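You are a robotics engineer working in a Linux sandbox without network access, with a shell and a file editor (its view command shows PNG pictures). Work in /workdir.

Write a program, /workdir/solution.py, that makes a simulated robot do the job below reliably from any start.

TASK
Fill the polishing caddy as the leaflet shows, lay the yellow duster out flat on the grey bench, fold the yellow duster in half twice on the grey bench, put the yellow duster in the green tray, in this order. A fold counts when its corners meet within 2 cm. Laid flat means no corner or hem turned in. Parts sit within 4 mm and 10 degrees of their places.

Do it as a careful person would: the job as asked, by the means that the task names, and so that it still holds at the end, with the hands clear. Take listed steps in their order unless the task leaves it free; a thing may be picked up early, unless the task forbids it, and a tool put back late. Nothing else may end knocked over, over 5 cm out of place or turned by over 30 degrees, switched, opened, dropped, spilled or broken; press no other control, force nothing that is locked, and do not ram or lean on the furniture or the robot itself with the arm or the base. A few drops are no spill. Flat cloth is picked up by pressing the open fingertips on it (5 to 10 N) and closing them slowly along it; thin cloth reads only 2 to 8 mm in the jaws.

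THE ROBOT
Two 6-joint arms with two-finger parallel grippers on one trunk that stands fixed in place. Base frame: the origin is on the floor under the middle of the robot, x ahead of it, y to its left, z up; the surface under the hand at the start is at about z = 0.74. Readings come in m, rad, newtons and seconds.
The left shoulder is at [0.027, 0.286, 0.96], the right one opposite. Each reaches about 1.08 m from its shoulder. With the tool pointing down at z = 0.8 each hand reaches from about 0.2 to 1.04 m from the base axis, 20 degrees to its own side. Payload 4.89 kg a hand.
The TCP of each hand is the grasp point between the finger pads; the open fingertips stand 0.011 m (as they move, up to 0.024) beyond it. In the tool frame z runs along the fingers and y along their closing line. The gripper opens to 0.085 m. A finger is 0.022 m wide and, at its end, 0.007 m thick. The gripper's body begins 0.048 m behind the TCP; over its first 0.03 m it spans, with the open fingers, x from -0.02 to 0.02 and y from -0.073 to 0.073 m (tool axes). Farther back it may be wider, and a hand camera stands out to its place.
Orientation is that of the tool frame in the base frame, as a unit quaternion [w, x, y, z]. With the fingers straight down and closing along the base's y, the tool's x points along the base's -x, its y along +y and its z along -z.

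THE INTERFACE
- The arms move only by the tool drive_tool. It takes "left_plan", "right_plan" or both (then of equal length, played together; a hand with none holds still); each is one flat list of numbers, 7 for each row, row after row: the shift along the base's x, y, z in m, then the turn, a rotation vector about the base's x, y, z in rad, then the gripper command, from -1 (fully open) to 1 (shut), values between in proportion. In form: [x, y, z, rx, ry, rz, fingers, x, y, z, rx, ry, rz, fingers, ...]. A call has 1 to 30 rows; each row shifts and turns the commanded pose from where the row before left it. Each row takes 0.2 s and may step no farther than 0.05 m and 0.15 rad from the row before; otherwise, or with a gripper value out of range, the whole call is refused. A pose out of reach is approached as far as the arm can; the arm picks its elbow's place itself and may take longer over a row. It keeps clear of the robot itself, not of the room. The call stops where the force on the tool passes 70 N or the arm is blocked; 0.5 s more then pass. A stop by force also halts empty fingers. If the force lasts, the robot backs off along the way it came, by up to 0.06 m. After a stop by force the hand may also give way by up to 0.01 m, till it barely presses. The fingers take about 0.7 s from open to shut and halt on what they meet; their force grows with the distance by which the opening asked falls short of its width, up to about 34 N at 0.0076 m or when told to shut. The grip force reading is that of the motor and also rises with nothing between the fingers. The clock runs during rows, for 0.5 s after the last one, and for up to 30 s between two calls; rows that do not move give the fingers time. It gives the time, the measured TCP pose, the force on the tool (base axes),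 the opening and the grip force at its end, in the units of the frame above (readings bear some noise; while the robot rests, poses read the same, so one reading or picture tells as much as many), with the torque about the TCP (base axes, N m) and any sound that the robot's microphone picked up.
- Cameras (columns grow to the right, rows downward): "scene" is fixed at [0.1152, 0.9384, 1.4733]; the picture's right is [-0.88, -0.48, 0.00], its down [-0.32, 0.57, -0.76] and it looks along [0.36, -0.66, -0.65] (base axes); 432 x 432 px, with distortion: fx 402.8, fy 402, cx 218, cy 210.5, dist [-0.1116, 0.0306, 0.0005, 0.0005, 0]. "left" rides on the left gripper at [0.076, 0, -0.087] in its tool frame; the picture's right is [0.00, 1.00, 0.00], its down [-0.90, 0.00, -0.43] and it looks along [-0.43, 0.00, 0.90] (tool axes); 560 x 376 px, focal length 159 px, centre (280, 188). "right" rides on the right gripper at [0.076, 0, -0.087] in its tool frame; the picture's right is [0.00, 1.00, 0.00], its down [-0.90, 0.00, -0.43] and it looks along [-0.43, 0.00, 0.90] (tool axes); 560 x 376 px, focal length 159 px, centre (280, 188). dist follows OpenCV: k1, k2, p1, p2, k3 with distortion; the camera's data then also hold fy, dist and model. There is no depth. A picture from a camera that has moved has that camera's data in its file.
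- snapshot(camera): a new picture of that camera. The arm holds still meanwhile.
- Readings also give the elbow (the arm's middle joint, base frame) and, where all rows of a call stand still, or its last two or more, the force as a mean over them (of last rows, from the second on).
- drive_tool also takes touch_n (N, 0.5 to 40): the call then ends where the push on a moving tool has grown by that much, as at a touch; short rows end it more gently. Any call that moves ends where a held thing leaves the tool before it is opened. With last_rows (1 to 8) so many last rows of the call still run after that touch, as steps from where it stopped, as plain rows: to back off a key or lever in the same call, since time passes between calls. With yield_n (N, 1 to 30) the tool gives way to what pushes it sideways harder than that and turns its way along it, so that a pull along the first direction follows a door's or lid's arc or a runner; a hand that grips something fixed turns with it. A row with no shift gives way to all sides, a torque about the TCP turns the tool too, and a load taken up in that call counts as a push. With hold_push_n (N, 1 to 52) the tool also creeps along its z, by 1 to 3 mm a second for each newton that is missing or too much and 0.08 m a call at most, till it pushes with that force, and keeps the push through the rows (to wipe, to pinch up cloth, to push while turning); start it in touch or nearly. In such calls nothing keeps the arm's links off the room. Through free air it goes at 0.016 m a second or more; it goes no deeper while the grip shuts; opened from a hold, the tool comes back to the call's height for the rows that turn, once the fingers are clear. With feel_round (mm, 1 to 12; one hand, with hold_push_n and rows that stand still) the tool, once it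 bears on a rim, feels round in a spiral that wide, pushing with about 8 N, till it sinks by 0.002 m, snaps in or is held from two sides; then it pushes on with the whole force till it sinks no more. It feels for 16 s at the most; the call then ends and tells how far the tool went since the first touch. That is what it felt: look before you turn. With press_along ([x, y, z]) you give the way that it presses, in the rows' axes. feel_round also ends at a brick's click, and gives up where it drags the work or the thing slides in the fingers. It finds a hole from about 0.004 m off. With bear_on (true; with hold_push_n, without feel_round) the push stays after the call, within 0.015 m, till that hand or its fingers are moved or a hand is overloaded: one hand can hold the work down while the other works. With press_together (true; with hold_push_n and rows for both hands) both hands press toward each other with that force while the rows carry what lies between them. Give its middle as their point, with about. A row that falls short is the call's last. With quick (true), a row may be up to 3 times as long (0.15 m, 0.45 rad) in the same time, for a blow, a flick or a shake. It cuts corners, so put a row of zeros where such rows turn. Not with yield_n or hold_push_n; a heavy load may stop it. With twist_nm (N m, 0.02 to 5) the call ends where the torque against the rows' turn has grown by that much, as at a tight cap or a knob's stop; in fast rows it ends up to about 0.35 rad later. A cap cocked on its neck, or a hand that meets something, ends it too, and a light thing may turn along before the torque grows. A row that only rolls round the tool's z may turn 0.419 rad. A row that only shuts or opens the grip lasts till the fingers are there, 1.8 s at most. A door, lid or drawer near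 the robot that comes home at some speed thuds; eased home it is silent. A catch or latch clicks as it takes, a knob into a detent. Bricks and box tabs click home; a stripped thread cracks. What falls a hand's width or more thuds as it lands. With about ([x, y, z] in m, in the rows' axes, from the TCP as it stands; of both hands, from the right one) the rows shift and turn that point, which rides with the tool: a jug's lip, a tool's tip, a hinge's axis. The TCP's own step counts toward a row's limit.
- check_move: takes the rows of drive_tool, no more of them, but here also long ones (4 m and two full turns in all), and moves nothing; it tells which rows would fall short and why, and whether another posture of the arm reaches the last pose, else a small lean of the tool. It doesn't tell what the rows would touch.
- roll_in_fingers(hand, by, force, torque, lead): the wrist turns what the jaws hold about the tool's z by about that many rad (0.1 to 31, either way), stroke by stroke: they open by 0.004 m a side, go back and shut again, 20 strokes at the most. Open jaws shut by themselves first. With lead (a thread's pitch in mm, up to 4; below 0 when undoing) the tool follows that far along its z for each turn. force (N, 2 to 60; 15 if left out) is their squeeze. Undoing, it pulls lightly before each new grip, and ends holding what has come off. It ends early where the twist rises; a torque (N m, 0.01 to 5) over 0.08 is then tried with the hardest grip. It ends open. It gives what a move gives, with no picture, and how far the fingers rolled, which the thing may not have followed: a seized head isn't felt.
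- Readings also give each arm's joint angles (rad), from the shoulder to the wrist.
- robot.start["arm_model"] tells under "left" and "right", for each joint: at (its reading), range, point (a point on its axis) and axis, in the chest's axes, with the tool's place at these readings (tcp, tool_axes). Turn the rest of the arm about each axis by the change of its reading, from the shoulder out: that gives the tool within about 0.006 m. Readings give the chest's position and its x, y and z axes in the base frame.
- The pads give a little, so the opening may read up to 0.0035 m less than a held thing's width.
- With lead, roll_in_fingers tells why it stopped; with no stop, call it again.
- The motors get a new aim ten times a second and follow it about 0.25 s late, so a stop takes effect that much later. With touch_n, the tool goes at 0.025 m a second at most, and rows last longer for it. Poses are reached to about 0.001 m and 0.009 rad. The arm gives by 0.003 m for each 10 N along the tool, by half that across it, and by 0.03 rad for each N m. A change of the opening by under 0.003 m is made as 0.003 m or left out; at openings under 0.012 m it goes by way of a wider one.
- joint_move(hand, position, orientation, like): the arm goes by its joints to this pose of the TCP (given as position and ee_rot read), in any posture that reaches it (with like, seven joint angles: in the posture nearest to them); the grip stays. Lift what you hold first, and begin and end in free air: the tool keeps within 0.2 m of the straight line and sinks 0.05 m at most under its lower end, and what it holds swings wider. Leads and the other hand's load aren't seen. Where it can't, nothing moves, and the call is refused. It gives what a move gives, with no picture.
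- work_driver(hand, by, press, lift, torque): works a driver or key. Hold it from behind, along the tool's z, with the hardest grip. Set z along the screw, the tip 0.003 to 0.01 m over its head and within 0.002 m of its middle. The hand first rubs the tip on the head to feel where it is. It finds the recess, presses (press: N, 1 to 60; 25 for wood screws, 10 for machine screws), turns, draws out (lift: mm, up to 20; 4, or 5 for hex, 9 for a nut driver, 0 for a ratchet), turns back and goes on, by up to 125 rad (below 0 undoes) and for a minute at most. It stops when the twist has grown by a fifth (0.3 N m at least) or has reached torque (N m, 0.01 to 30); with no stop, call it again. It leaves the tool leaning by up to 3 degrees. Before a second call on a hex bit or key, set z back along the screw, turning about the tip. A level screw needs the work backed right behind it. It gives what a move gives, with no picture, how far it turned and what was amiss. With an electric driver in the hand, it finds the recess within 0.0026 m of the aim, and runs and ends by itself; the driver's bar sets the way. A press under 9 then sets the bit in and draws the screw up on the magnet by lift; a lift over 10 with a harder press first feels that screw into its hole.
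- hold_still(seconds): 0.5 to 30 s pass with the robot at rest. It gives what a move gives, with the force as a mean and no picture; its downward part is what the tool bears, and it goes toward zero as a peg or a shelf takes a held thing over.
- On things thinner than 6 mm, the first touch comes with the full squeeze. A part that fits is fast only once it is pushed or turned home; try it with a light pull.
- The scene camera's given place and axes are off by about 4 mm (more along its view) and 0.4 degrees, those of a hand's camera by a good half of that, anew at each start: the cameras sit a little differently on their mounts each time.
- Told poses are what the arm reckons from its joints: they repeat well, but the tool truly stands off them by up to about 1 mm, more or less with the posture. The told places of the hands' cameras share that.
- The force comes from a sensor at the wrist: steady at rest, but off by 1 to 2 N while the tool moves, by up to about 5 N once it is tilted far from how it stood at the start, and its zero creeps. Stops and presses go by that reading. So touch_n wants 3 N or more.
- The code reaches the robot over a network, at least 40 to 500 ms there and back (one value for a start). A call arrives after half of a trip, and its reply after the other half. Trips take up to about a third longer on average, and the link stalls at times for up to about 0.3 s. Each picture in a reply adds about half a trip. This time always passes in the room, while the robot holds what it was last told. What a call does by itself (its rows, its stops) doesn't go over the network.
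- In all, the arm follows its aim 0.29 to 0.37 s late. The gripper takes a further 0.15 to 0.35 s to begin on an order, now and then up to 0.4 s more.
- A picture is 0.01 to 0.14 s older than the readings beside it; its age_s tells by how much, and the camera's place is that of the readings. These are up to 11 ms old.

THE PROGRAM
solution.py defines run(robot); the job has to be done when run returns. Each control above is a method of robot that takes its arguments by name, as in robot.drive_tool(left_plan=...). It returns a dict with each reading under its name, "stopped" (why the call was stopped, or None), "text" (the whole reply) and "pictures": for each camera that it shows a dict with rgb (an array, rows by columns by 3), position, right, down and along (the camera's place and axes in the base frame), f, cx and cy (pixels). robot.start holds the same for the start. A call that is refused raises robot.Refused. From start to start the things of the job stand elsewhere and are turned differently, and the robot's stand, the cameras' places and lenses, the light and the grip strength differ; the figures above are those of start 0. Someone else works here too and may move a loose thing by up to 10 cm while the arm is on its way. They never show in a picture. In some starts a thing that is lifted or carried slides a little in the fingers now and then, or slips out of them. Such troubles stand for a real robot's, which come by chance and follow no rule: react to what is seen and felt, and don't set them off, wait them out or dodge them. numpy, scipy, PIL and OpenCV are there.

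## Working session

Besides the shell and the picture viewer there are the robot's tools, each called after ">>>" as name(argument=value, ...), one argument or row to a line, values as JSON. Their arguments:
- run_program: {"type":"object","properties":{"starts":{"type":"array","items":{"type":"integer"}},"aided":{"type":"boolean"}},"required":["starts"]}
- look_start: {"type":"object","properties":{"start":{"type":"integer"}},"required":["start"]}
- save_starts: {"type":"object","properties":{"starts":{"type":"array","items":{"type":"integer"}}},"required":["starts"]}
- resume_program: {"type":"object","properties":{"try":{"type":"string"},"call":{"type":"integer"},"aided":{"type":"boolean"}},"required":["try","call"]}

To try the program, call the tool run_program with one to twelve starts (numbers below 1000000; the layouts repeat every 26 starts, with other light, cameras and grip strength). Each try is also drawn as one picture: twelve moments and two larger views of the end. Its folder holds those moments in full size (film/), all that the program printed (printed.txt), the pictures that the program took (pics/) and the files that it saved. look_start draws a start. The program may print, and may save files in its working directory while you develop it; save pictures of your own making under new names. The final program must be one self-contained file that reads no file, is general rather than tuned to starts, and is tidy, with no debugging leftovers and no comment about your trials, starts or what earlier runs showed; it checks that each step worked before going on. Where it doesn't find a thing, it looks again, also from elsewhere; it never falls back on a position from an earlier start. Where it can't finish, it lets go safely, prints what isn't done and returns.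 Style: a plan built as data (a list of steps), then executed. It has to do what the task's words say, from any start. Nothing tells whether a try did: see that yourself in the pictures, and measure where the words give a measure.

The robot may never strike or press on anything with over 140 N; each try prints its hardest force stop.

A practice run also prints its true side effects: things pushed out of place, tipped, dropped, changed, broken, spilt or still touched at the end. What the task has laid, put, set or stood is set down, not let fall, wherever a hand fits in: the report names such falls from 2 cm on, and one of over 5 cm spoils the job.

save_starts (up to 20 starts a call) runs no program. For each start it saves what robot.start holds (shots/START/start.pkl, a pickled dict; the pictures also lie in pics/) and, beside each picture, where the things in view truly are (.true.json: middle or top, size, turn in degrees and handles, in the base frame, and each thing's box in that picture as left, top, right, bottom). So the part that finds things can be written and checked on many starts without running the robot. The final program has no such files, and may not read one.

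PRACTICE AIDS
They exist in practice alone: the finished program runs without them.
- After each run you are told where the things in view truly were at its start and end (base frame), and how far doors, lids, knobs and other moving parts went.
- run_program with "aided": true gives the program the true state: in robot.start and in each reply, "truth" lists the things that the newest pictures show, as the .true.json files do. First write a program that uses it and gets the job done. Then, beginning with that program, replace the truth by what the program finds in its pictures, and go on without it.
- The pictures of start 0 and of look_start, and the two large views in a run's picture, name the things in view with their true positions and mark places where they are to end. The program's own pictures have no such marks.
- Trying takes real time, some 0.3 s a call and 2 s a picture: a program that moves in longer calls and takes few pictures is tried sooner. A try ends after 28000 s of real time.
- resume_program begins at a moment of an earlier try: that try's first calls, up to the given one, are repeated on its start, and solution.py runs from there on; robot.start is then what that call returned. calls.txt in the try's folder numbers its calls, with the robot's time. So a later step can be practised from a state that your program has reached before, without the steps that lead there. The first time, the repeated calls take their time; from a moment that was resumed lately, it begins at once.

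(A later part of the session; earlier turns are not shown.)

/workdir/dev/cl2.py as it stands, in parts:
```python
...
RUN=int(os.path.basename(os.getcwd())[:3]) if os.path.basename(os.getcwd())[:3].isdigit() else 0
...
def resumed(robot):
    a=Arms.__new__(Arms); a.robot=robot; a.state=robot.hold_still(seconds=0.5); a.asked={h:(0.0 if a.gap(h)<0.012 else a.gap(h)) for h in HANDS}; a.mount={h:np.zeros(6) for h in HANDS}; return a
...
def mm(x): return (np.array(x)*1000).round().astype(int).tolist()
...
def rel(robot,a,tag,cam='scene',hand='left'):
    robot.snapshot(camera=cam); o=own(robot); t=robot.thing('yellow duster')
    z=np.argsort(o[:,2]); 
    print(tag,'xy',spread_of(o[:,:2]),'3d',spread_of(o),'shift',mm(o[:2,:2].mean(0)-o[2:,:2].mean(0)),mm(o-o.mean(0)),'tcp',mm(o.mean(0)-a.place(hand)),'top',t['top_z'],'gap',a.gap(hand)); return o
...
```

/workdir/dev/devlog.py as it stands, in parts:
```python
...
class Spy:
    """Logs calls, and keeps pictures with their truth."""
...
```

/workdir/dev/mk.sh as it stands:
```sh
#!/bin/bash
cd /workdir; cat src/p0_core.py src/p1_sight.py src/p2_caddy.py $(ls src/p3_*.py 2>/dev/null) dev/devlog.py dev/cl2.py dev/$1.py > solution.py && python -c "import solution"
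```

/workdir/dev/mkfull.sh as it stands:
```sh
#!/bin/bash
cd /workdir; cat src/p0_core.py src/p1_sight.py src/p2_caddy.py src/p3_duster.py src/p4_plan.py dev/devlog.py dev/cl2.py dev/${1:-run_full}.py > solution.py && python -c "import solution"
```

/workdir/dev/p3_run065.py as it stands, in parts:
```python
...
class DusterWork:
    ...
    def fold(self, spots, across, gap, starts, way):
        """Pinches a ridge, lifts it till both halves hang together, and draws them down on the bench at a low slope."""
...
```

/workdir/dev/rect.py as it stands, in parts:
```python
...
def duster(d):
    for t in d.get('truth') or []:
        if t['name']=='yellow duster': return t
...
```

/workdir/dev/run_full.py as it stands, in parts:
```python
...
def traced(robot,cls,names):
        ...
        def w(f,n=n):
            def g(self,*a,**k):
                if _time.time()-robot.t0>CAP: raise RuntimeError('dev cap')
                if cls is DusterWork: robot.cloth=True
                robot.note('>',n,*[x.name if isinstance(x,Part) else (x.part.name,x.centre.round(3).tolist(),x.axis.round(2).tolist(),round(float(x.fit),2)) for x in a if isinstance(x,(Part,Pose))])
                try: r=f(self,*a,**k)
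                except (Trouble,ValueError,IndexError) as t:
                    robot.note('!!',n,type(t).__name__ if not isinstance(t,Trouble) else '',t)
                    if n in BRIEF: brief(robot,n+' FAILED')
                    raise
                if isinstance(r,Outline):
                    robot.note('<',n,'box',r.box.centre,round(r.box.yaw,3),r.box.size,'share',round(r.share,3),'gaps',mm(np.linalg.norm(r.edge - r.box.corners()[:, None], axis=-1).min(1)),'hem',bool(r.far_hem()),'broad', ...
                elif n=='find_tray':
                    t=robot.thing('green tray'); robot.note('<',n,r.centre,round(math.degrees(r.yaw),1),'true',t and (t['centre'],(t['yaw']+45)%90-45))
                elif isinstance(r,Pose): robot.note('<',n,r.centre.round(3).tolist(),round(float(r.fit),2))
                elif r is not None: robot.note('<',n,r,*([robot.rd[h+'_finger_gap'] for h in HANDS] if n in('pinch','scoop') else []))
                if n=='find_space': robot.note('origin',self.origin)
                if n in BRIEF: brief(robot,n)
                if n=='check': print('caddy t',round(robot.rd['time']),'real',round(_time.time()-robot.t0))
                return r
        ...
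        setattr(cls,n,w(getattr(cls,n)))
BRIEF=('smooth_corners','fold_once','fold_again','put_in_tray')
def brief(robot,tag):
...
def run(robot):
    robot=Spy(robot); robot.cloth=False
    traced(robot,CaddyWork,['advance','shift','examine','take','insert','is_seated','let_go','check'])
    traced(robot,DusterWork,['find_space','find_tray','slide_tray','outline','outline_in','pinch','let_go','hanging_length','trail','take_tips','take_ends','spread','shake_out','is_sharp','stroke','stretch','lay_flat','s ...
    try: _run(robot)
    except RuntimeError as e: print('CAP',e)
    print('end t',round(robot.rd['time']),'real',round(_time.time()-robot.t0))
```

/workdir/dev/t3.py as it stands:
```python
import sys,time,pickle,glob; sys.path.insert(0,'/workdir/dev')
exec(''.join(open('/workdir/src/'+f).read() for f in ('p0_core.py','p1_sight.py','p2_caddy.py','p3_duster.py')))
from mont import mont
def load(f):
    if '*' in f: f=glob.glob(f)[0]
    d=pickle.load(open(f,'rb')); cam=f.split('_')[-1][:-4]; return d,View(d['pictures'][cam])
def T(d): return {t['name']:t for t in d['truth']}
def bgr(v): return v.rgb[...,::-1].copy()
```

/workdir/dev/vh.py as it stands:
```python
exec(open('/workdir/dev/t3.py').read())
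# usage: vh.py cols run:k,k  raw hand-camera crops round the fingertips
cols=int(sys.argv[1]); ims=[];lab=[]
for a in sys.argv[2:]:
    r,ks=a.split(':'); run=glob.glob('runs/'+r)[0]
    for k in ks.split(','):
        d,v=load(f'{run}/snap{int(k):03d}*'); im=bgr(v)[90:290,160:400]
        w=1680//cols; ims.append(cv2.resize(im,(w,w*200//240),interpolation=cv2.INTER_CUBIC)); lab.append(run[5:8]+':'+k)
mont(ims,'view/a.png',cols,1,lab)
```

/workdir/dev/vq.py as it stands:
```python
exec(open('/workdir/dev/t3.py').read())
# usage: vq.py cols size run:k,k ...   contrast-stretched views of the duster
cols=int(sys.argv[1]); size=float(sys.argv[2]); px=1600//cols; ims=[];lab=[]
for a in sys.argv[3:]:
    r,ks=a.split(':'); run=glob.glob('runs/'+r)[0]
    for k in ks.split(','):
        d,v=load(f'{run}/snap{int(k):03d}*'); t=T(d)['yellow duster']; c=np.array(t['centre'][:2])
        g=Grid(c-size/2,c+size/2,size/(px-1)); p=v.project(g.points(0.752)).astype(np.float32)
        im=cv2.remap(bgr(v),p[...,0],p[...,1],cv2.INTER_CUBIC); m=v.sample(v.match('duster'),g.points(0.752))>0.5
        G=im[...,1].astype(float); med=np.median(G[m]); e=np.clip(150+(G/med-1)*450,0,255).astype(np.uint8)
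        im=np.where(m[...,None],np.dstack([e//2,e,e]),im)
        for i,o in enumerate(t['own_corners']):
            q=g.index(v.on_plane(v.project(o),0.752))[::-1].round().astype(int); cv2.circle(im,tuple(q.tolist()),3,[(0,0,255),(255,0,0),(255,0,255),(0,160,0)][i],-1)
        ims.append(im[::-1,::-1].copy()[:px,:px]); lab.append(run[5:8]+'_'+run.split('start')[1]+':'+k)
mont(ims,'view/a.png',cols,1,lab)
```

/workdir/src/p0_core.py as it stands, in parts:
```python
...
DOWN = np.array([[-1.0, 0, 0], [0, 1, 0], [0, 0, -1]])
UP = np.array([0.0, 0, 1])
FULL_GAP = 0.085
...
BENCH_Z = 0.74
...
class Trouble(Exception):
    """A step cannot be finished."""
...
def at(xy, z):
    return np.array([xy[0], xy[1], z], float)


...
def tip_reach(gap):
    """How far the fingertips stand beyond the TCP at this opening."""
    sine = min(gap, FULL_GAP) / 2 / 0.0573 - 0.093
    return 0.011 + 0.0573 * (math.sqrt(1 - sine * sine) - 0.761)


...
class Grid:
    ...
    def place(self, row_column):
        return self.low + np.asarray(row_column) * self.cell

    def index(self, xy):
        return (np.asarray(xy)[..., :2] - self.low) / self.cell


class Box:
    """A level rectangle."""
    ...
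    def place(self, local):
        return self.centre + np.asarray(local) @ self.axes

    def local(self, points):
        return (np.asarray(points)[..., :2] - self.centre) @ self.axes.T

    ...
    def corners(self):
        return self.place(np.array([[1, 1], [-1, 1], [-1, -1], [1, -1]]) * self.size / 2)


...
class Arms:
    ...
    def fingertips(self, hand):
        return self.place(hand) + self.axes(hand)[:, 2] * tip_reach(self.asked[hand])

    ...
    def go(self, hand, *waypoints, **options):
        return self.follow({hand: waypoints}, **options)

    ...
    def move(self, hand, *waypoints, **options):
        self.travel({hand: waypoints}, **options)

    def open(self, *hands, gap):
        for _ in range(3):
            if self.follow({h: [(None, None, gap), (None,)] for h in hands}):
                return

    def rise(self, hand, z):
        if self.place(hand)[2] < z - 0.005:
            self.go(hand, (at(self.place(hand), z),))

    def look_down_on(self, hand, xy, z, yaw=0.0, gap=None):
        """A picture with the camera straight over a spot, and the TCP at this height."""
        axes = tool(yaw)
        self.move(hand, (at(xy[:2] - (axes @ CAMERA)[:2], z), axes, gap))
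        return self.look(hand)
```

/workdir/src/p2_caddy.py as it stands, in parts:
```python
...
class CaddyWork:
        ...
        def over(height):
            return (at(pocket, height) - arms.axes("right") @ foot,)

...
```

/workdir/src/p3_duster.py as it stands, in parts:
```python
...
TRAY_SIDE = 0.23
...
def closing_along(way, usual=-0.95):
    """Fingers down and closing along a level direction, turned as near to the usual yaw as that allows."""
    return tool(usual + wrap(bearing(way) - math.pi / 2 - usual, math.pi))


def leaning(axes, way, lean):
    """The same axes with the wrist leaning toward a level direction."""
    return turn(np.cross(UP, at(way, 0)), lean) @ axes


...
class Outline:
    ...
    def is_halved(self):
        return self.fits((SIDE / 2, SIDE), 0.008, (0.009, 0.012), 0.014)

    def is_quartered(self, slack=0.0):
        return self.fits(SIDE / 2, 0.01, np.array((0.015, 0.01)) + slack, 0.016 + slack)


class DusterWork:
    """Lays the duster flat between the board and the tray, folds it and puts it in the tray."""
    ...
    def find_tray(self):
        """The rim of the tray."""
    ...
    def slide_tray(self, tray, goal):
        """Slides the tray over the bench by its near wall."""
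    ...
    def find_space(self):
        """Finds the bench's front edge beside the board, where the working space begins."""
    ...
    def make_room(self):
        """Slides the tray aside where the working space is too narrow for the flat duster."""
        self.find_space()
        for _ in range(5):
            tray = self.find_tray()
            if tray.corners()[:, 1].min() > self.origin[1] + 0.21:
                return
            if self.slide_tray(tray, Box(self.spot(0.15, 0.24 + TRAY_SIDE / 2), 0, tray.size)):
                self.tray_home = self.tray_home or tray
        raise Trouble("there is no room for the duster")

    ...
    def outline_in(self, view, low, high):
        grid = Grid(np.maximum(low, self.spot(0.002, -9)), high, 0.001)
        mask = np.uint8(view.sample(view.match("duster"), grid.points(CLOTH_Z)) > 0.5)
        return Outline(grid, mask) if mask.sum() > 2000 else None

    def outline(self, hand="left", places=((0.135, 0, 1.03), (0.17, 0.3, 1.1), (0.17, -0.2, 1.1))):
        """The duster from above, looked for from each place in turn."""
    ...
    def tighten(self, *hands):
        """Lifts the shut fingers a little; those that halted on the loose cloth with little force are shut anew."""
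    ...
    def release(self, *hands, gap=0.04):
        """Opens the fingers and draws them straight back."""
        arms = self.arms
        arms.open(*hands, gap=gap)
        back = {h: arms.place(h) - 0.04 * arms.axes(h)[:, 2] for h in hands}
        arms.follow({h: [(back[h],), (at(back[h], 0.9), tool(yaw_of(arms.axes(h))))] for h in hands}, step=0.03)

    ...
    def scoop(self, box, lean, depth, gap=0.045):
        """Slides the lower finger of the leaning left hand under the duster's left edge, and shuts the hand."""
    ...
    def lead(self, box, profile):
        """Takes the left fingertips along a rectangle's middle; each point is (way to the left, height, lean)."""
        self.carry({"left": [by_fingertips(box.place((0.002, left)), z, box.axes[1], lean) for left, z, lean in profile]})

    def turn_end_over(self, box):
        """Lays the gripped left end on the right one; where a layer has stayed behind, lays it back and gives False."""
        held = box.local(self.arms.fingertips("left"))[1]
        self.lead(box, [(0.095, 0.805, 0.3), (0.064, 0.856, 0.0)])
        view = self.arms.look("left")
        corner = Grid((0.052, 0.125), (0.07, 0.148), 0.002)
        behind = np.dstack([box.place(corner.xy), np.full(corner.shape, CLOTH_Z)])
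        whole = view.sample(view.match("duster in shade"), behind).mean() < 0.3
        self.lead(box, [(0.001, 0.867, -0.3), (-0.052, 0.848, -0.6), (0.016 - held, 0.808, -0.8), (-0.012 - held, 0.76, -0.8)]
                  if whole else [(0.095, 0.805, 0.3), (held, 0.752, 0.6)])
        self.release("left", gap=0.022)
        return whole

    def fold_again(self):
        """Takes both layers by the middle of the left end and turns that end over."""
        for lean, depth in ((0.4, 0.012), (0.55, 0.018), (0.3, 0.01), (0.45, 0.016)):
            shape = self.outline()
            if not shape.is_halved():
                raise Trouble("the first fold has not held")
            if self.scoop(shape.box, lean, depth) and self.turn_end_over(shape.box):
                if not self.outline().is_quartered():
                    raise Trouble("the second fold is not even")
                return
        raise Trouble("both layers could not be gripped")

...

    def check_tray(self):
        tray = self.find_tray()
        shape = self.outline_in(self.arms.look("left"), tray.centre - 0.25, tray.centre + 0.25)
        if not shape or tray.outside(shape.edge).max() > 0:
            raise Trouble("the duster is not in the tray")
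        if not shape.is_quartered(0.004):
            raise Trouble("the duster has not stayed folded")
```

View /workdir/view/b.png

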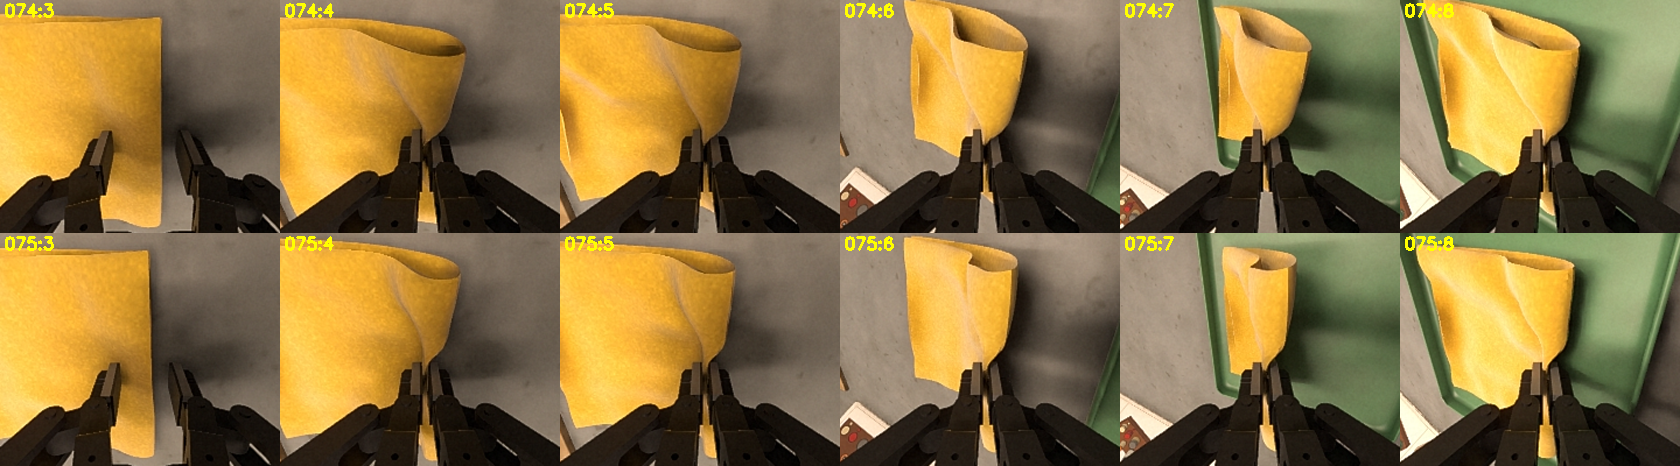

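View /workdir/view/a.png

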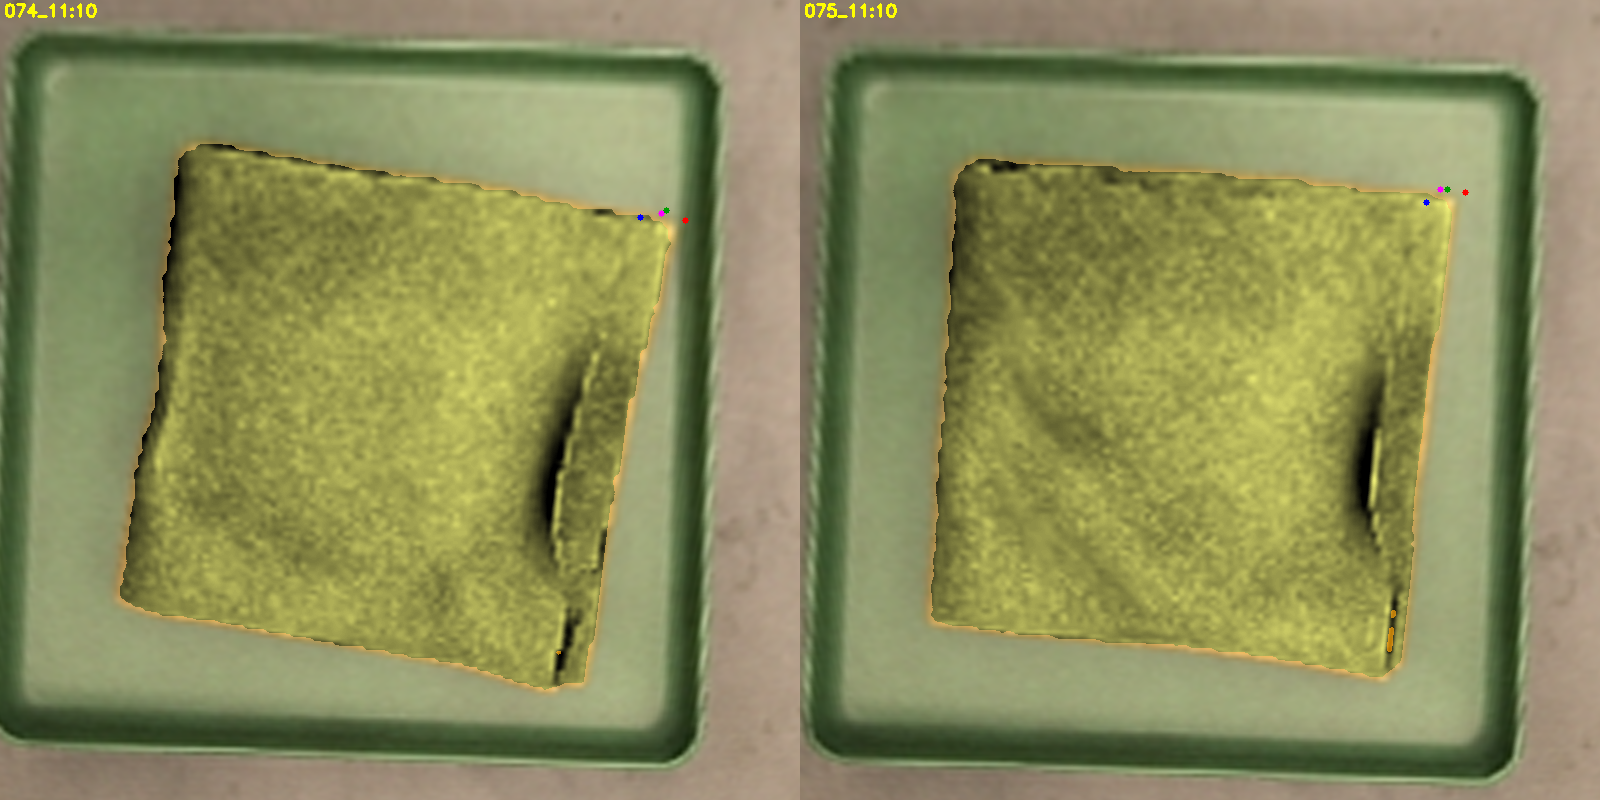

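```bash
cd /workdir; cat > dev/exp36.py <<'EOF'
def run(robot):
    robot=Spy(robot); a=resumed(robot); d=DusterWork(a,None); h='left'
    d.origin=np.array([0.445,0.097])
    V=(RUN-76)%4
    gap,outer,lean=((0.05,-0.002,0.0),(0.04,0.002,0.08),(0.05,0.002,0.0),(0.03,-0.006,0.0))[V]
    box=d.outline().box; w=box.axes[1]; rel(robot,a,'begin','left'); print('V',V,gap,outer,lean,mm(box.centre),mm(box.size))
    axes=leaning(closing_along(w),w,lean)
    mid=box.place((0.0,box.size[1]/2+outer-gap/2))
    off=axes[:,2]*tip_reach(gap)
    a.move(h,(at(mid,0.86)-off,axes,gap),(at(mid,0.765)-off,))
    a.go(h,(at(mid,0.735)-off,),touch_n=4); print('touch',mm(a.fingertips(h)),a.state['left_wrist_force'],a.state['left_torque'])
    p=a.place(h); n=math.ceil(gap/0.012)
    rows=[(p-at(w,0)*(gap-g)/2,None,g) for g in np.linspace(gap,0,n+1)]
    a.go(h,(None,),(None,),*rows,(None,),hold_push_n=7); rel(robot,a,'shut','left')
    d.tighten(h); rel(robot,a,'tight','left')
    held=box.local(a.fingertips(h))[1]; L=held+0.08; print('held',held)
    tray=Box((0.655,0.464),math.radians(-2),(0.23,0.23))
    d.lead(box,[(held,0.744+0.5*L,0.3),(held-0.02,0.775+L,0.0)]); rel(robot,a,'up','left')
    for part in ([(-0.2, 0.775+L, 0.0),(-0.085,0.775+L,0.0),(-0.075,0.75+L,0.1)],[(-0.08+0.55*L, 0.744+0.8*L, 0.3),(-0.08+0.85*L, 0.744+0.48*L, 0.5)],[(held+0.004, 0.756, 0.6)]):
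        d.lead(tray,part); rel(robot,a,'led','left')
    d.release(h,gap=0.022)
    v=a.look_down_on(h,tray.centre,1.0); rel(robot,a,'end','left')
    b=d.outline_in(v,tray.centre-0.2,tray.centre+0.2).box; print(mm(b.centre),round(b.yaw,3),mm(b.size))
    q=b.place(b.size/2*(1,-1)-(0.016,-0.016))
    a.move(h,(at(q,0.87),DOWN,0.0),(at(q,0.775+tip_reach(0)),)); a.go(h,(at(q,0.735+tip_reach(0)),),touch_n=4); a.rise(h,0.87)
    a.look_down_on(h,tray.centre,1.0,gap=FULL_GAP); rel(robot,a,'pat','left')
EOF
bash dev/mk.sh exp36
```

```text
(no output)
```

>>> resume_program(
  try="071_start11",
  call=229,
  aided=true,
)

```text
start 11: the program ran to its end; ended at 519 s after 29 calls; force stops 0; side effects: caddy wax is still touched; picture: runs/076_start11/film.png
truly, at the start (base frame, m): green wax tin middle [0.564, -0.113, 0.767], turned 115.0 degrees; steel wool roll middle [0.527, -0.213, 0.773], turned -90.0 degrees; red touch-up pot middle [0.505, -0.281, 0.769], turned 140.0 degrees; cream touch-up pot middle [0.5, -0.404, 0.756], turned -1.0 degrees; blue polish bottle middle [0.635, -0.171, 0.797], turned -71.0 degrees; orange oil bottle middle [0.572, -0.361, 0.795], turned 58.0 degrees; round dusting brush middle [0.61, -0.31, 0.801], turned -90.0 degrees; yellow duster middle [0.645, 0.101, 0.762], its own corners [[0.706, 0.128, 0.744], [0.728, 0.044, 0.742], [0.65, 0.128, 0.789], [0.571, 0.176, 0.746]], 20% lying open; grey bench top [0.845, 0.1, 0.74], turned -90.0 degrees; duster tray top [0.655, 0.464, 0.744], turned -92.0 degrees; caddy board middle [0.655, -0.23, 0.751], turned -90.0 degrees; polishing caddy middle [0.74, -0.23, 0.761], turned -90.0 degrees
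truly, at the end (base frame, m): green wax tin middle [0.5, -0.35, 1.026], turned 115.0 degrees; steel wool roll middle [0.527, -0.213, 0.773], turned -90.0 degrees; red touch-up pot middle [0.505, -0.281, 0.769], turned 140.0 degrees; cream touch-up pot middle [0.5, -0.404, 0.756], turned -1.0 degrees; blue polish bottle middle [0.635, -0.171, 0.797], turned -71.0 degrees; orange oil bottle middle [0.572, -0.361, 0.795], turned 58.0 degrees; round dusting brush middle [0.61, -0.31, 0.801], turned -90.0 degrees; yellow duster middle [0.665, 0.439, 0.749], its own corners [[0.739, 0.358, 0.752], [0.736, 0.389, 0.755], [0.741, 0.361, 0.745], [0.739, 0.36, 0.75]], 27% lying open; grey bench top [0.845, 0.1, 0.74], turned -90.0 degrees; duster tray top [0.655, 0.464, 0.744], turned -92.0 degrees; green tray middle [0.655, 0.464, 0.751], turned -92.0 degrees; teal painting t-shirt middle [0.851, 0.687, 0.771], its own corners (two of the hem, then the upper outer ends) [[0.817, 0.674, 0.747], [0.844, 0.671, 0.741], [0.908, 0.602, 0.741], [0.823, 0.789, 0.741]], the middle of its top edge [0.894, 0.705, 0.742], 21% lying open; caddy board middle [0.655, -0.23, 0.751], turned -90.0 degrees; polishing caddy middle [0.74, -0.23, 0.761], turned -90.0 degrees
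begin xy 9 3d 18 shift [2, -2] [[1, -6, -1], [1, 4, 10], [-2, 1, -8], [-1, 2, -3]] tcp [5, -159, -282] top 0.761 gap 0.0847
V 0 0.05 -0.002 0.0 [582, 13] [161, 166]
touch [582, 68, 743] [0.0, 0.4, 3.2] [-0.03, 0.07, -0.03]
shut xy 14 3d 19 shift [2, 1] [[3, -7, 0], [0, 7, 10], [-1, -1, -7], [0, 0, -2]] tcp [82, -114, -19] top 0.77 gap 0.0033
tight xy 20 3d 22 shift [2, 3] [[2, -8, 0], [1, 12, 10], [-1, -2, -7], [-1, -1, -2]] tcp [82, -117, -31] top 0.783 gap 0.0033
held 0.030629693840251784
up xy 48 3d 64 shift [13, -40] [[7, -18, -4], [5, -22, 28], [-10, 24, -14], [-4, 17, -9]] tcp [75, 1, -156] top 0.914 gap 0.0033
led xy 21 3d 30 shift [-2, 4] [[0, -9, -4], [-1, 13, 17], [2, 2, -8], [0, -6, -4]] tcp [81, -65, -134] top 0.887 gap 0.0033
led xy 29 3d 29 shift [-2, 13] [[1, -8, 2], [-3, 21, 4], [2, -6, -6], [0, -6, 0]] tcp [81, -123, -68] top 0.821 gap 0.0033
led xy 31 3d 32 shift [-2, 14] [[1, -9, 2], [-2, 22, 5], [2, -7, -7], [1, -7, -1]] tcp [81, -145, -24] top 0.791 gap 0.0033
end xy 31 3d 31 shift [-2, 13] [[1, -9, 3], [-2, 22, 5], [2, -6, -6], [1, -6, 0]] tcp [8, -98, -248] top 0.783 gap 0.022
[659, 445] 0.027 [161, 179]
pat xy 31 3d 31 shift [-2, 13] [[0, -9, 1], [-3, 22, 4], [2, -6, -6], [0, -7, -1]] tcp [8, -97, -250] top 0.783 gap 0.0851
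```

>>> resume_program(
  try="071_start11",
  call=229,
  aided=true,
)

```text
start 11: the program ran to its end; ended at 517 s after 29 calls; force stops 0; side effects: caddy wax is still touched; picture: runs/077_start11/film.png
truly, at the start (base frame, m): green wax tin middle [0.564, -0.113, 0.767], turned 115.0 degrees; steel wool roll middle [0.527, -0.213, 0.773], turned -90.0 degrees; red touch-up pot middle [0.505, -0.281, 0.769], turned 140.0 degrees; cream touch-up pot middle [0.5, -0.404, 0.756], turned -1.0 degrees; blue polish bottle middle [0.635, -0.171, 0.797], turned -71.0 degrees; orange oil bottle middle [0.572, -0.361, 0.795], turned 58.0 degrees; round dusting brush middle [0.61, -0.31, 0.801], turned -90.0 degrees; yellow duster middle [0.645, 0.101, 0.762], its own corners [[0.706, 0.128, 0.744], [0.728, 0.044, 0.742], [0.65, 0.128, 0.789], [0.571, 0.176, 0.746]], 20% lying open; grey bench top [0.845, 0.1, 0.74], turned -90.0 degrees; duster tray top [0.655, 0.464, 0.744], turned -92.0 degrees; caddy board middle [0.655, -0.23, 0.751], turned -90.0 degrees; polishing caddy middle [0.74, -0.23, 0.761], turned -90.0 degrees
truly, at the end (base frame, m): green wax tin middle [0.5, -0.35, 1.026], turned 115.0 degrees; steel wool roll middle [0.527, -0.213, 0.773], turned -90.0 degrees; red touch-up pot middle [0.505, -0.281, 0.769], turned 140.0 degrees; cream touch-up pot middle [0.5, -0.404, 0.756], turned -1.0 degrees; blue polish bottle middle [0.635, -0.171, 0.797], turned -71.0 degrees; orange oil bottle middle [0.572, -0.361, 0.795], turned 58.0 degrees; round dusting brush middle [0.61, -0.31, 0.801], turned -90.0 degrees; yellow duster middle [0.661, 0.456, 0.748], its own corners [[0.728, 0.372, 0.757], [0.725, 0.386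, 0.757], [0.738, 0.382, 0.745], [0.735, 0.377, 0.752]], 27% lying open; grey bench top [0.845, 0.1, 0.74], turned -90.0 degrees; duster tray top [0.655, 0.464, 0.744], turned -92.0 degrees; green tray middle [0.655, 0.464, 0.751], turned -92.0 degrees; teal painting t-shirt middle [0.851, 0.687, 0.771], its own corners (two of the hem, then the upper outer ends) [[0.817, 0.674, 0.747], [0.844, 0.671, 0.741], [0.908, 0.602, 0.741], [0.823, 0.789, 0.741]], the middle of its top edge [0.894, 0.705, 0.742], 21% lying open; caddy board middle [0.655, -0.23, 0.751], turned -90.0 degrees; polishing caddy middle [0.74, -0.23, 0.761], turned -90.0 degrees
begin xy 9 3d 18 shift [2, -2] [[1, -6, -1], [1, 4, 10], [-2, 1, -8], [-1, 2, -3]] tcp [5, -159, -282] top 0.761 gap 0.0847
V 1 0.04 0.002 0.08 [582, 13] [161, 166]
touch [581, 77, 742] [0.7, 0.4, 2.2] [-0.05, 0.08, -0.03]
shut xy 10 3d 18 shift [2, -1] [[2, -6, 0], [1, 4, 10], [-1, -1, -7], [-1, 2, -3]] tcp [86, -120, -19] top 0.768 gap 0.0033
tight xy 12 3d 18 shift [2, -1] [[2, -6, 0], [1, 6, 10], [-1, 0, -7], [-1, 1, -2]] tcp [87, -121, -30] top 0.776 gap 0.0029
held 0.045376201980487585
up xy 49 3d 53 shift [2, -34] [[2, -13, -4], [-1, -22, 14], [-7, 27, -6], [5, 7, -2]] tcp [67, -5, -163] top 0.923 gap 0.0029
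led xy 28 3d 28 shift [-10, -13] [[-2, -11, -1], [-7, -2, 3], [7, 15, -4], [4, -2, 2]] tcp [74, -52, -134] top 0.897 gap 0.0029
led xy 16 3d 19 shift [-11, -4] [[-3, -8, 3], [-8, 5, 5], [7, 5, -7], [4, -1, 0]] tcp [73, -125, -73] top 0.822 gap 0.0029
led xy 14 3d 19 shift [-10, -1] [[-3, -7, 5], [-7, 6, 5], [6, 3, -9], [4, -3, -2]] tcp [71, -148, -23] top 0.776 gap 0.0029
end xy 15 3d 20 shift [-10, -1] [[-3, -7, 4], [-7, 7, 5], [6, 3, -9], [4, -2, -2]] tcp [1, -85, -246] top 0.764 gap 0.022
[657, 462] -0.064 [167, 171]
pat xy 14 3d 19 shift [-10, -1] [[-3, -7, 4], [-6, 7, 4], [7, 3, -8], [4, -2, -1]] tcp [0, -85, -247] top 0.764 gap 0.0851
```

```bash
cd /workdir; python dev/vh.py 6 '076*:3,4,5,6,7,8' '077*:3,4,5,6,7,8'; cp view/a.png view/b.png; python dev/vq.py 2 0.26 '076*:12' '077*:12'; python - <<'EOF'
import cv2,numpy as np
a=cv2.imread('/workdir/view/a.png'); b=cv2.imread('/workdir/view/b.png'); a=cv2.resize(a,(1000,500)); c=np.zeros((b.shape[0]+500,b.shape[1],3),np.uint8); c[:b.shape[0]]=b; c[b.shape[0]:,:1000]=a; cv2.imwrite('/workdir/view/a.png',c)
EOF
```

```text
(no output)
```

View /workdir/view/a.png

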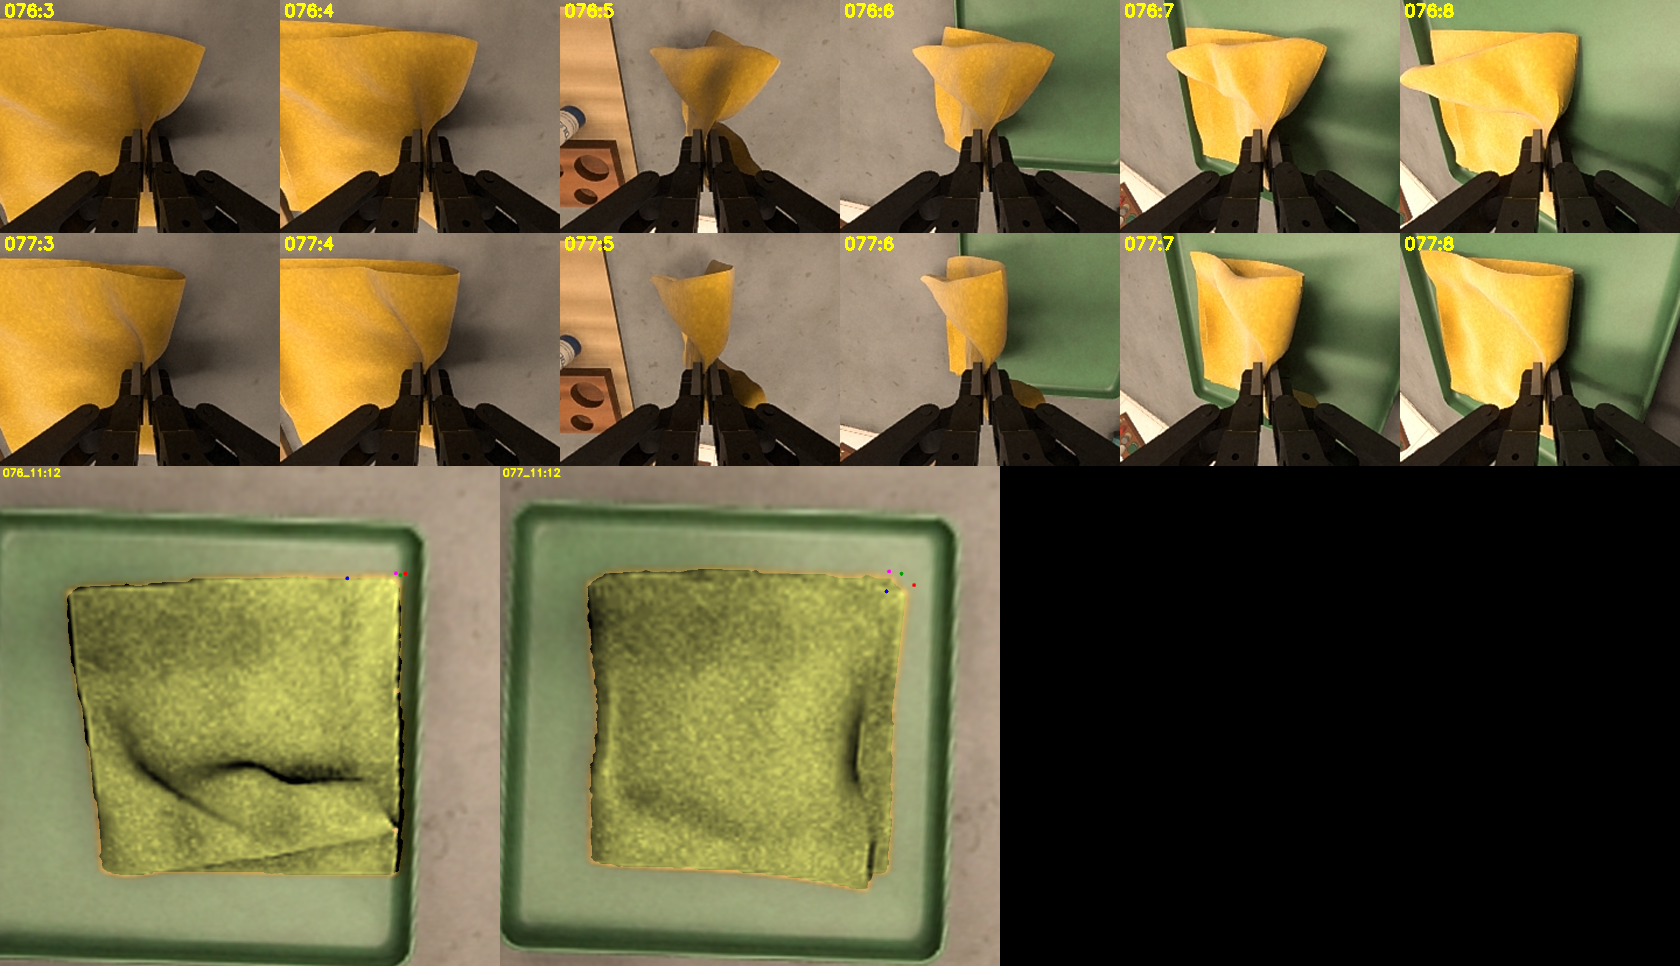

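```bash
cd /workdir; python - <<'EOF'
import json,glob,numpy as np
for s in range(26):
    T={}
    for f in glob.glob(f'shots/{s}/pics/*.true.json')+glob.glob(f'shots/{s}/*.true.json'):
        d=json.load(open(f)); d=d if isinstance(d,list) else d.get('things',d)
        for t in d: T[t['name']]=t
    if not T: print(s,'none'); continue
    b=T['caddy board']; tr=T.get('green tray') or T.get('duster tray')
    c=lambda t: np.array(t.get('centre') or t.get('top') or t.get('middle'))[:2]
    o=c(b)+(-0.21,0.14+0.185)
    print(s,'origin',o.round(3),'tray rel',(c(tr)-o).round(3),round((tr['yaw']+45)%90-45), 'board yaw',b['yaw'])
EOF
```

```text
0 origin [0.395 0.195] tray rel [0.171 0.34 ] 14 board yaw -90.0
1 origin [0.445 0.195] tray rel [0.171 0.316] -11 board yaw -90.0
2 origin [0.395 0.295] tray rel [0.189 0.298] -14 board yaw -90.0
3 origin [0.395 0.195] tray rel [0.216 0.33 ] 13 board yaw -90.0
4 origin [0.445 0.195] tray rel [0.213 0.242] -2 board yaw -90.0
5 origin [0.395 0.195] tray rel [0.227 0.274] 24 board yaw -90.0
6 origin [0.395 0.195] tray rel [0.222 0.322] -35 board yaw -90.0
7 origin [0.395 0.195] tray rel [0.269 0.337] 17 board yaw -90.0
8 origin [0.445 0.245] tray rel [0.188 0.353] -5 board yaw -90.0
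9 origin [0.395 0.245] tray rel [0.165 0.223] 7 board yaw -90.0
10 origin [0.445 0.295] tray rel [0.195 0.209] 5 board yaw -90.0
11 origin [0.445 0.095] tray rel [0.21  0.369] -2 board yaw -90.0
12 origin [0.445 0.245] tray rel [0.166 0.303] 1 board yaw -90.0
13 origin [0.445 0.095] tray rel [0.274 0.361] 6 board yaw -90.0
14 origin [0.395 0.195] tray rel [0.176 0.225] -5 board yaw -90.0
15 origin [0.445 0.095] tray rel [0.24  0.255] -7 board yaw -90.0
16 origin [0.395 0.295] tray rel [0.212 0.229] -2 board yaw -90.0
17 origin [0.395 0.195] tray rel [0.141 0.264] -5 board yaw -90.0
18 origin [0.395 0.195] tray rel [0.177 0.233] 3 board yaw -90.0
19 origin [0.445 0.195] tray rel [0.194 0.286] 15 board yaw -90.0
20 origin [0.445 0.295] tray rel [0.188 0.308] 15 board yaw -90.0
21 origin [0.395 0.195] tray rel [0.18  0.273] -34 board yaw -90.0
22 origin [0.445 0.145] tray rel [0.232 0.263] 23 board yaw -90.0
23 origin [0.395 0.195] tray rel [0.212 0.271] -39 board yaw -90.0
24 origin [0.395 0.195] tray rel [0.156 0.352] 0 board yaw -90.0
25 origin [0.395 0.095] tray rel [0.235 0.221] 31 board yaw -90.0
```

```bash
cd /workdir; cp src/p3_duster.py dev/p3_run072.py; python - <<'EOF'
p='src/p3_duster.py'; s=open(p).read()
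old=s[s.index('    def fold_again(self):'):s.index('    def check_tray(self):')]
new='''    def pat(self, box):
        """Presses the four corners down on each other with the shut fingers."""
        arms, spot = self.arms, box.place((box.size / 2 - 0.016) * (1, -1))
        arms.move("left", (at(spot, 0.88), DOWN, 0.0), (at(spot, 0.772 + tip_reach(0)),))
        arms.go("left", (at(spot, BENCH_Z - 0.005 + tip_reach(0)),), touch_n=4)
        arms.rise("left", 0.88)

    def fold_again(self):
        """Takes both layers by the middle of the left end and turns that end over."""
        for lean, depth in ((0.4, 0.012), (0.55, 0.018), (0.3, 0.01), (0.45, 0.016)):
            shape = self.outline()
            if not shape.is_halved():
                raise Trouble("the first fold has not held")
            if self.scoop(shape.box, lean, depth) and self.turn_end_over(shape.box):
                self.pat(self.outline().box)
                if not self.outline().is_quartered():
                    raise Trouble("the second fold is not even")
                return
        raise Trouble("both layers could not be gripped")

    def take_fold(self, box, gap):
        """Pins the folded duster with one fingertip, and draws the other over the bench against its last fold."""
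        arms, way = self.arms, at(box.axes[1], 0)
        axes = leaning(closing_along(way), way, 0.15)
        middle = at(box.place((0.002, box.size[1] / 2 + 0.008 - gap / 2)), BENCH_Z) - axes[:, 2] * tip_reach(gap)
        arms.move("left", (middle + 0.12 * UP, axes, gap), (middle + 0.025 * UP,))
        arms.go("left", (middle - 0.005 * UP,), touch_n=4)
        closing = [(arms.place("left") - way * (gap - opening) / 2, None, opening) for opening in np.linspace(gap, 0, 4)]
        arms.go("left", (None,), (None,), *closing, (None,), hold_push_n=7)
        if self.tighten("left") and arms.gap("left") > 0.0023:
            return True
        self.release("left")
        return False

    def put_in_tray(self):
        """Takes the duster by its last fold and draws it over the rim, so low that its layers stay on each other."""
        tray = self.find_tray()
        for gap in (0.036, 0.04, 0.046):
            box = self.outline().box
            if self.take_fold(box, gap):
                held = box.local(self.arms.fingertips("left"))[1]
                self.lead(tray, [(-0.19, 0.79, 0.5), (-0.13, 0.835, 0.4), (-0.008, 0.835, 0.4), (held - 0.013, 0.784, 0.5),
                                 (held + 0.003, 0.756, 0.6)])
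                self.release("left", gap=0.022)
                self.pat(self.check_tray())
                return
        raise Trouble("the folded duster could not be gripped")

'''
s=s.replace(old,new)
s=s.replace('''            raise Trouble("the duster has not stayed folded")''','''            raise Trouble("the duster has not stayed folded")
        return shape.box''')
s=s.replace('(-0.012 - held, 0.76, -0.8)','(-0.014 - held, 0.76, -0.8)').replace('np.array((0.015, 0.01)) + slack','np.array((0.015, 0.012)) + slack')
s=s.replace('''        """Slides the tray aside where the working space is too narrow for the flat duster."""
        self.find_space()
        for _ in range(5):
            tray = self.find_tray()
            if tray.corners()[:, 1].min() > self.origin[1] + 0.21:
                return
            if self.slide_tray(tray, Box(self.spot(0.15, 0.24 + TRAY_SIDE / 2), 0, tray.size)):''','''        """Slides the tray until it stands square beside the working space and leaves it wide enough for the flat duster."""
        self.find_space()
        goal = Box(self.spot(0.15, 0.24 + TRAY_SIDE / 2), 0, (TRAY_SIDE, TRAY_SIDE))
        for _ in range(5):
            tray = self.find_tray()
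            if np.abs(tray.corners() - goal.corners()).max() < 0.03:
                return
            if self.slide_tray(tray, goal):''')
open(p,'w').write(s)
p='dev/run_full.py'; s=open(p).read()
s=s.replace("'scoop','turn_end_over',","'scoop','take_fold','pat','turn_end_over',").replace("if n in('pinch','scoop')","if n in('pinch','scoop','take_fold')").replace("BRIEF=('smooth_corners','fold_once','fold_again','put_in_tray')","BRIEF=('smooth_corners','fold_once','fold_again','put_in_tray','check_tray')")
s=s.replace("elif r is not None: robot.note","elif isinstance(r,Box): pass\n                elif r is not None: robot.note")
open(p,'w').write(s)
EOF
grep -n "def make_room" -A 14 src/p3_duster.py; bash dev/mkfull.sh
```

```text
148:    def make_room(self):
149-        """Slides the tray until it stands square beside the working space and leaves it wide enough for the flat duster."""
150-        self.find_space()
151-        goal = Box(self.spot(0.15, 0.24 + TRAY_SIDE / 2), 0, (TRAY_SIDE, TRAY_SIDE))
152-        for _ in range(5):
153-            tray = self.find_tray()
154-            if np.abs(tray.corners() - goal.corners()).max() < 0.03:
155-                return
156-            if self.slide_tray(tray, goal):
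157-                self.tray_home = self.tray_home or tray
158-        raise Trouble("there is no room for the duster")
159-
160-    def return_tray(self):
161-        for _ in range(5):
162-            if self.tray_home is None:
```

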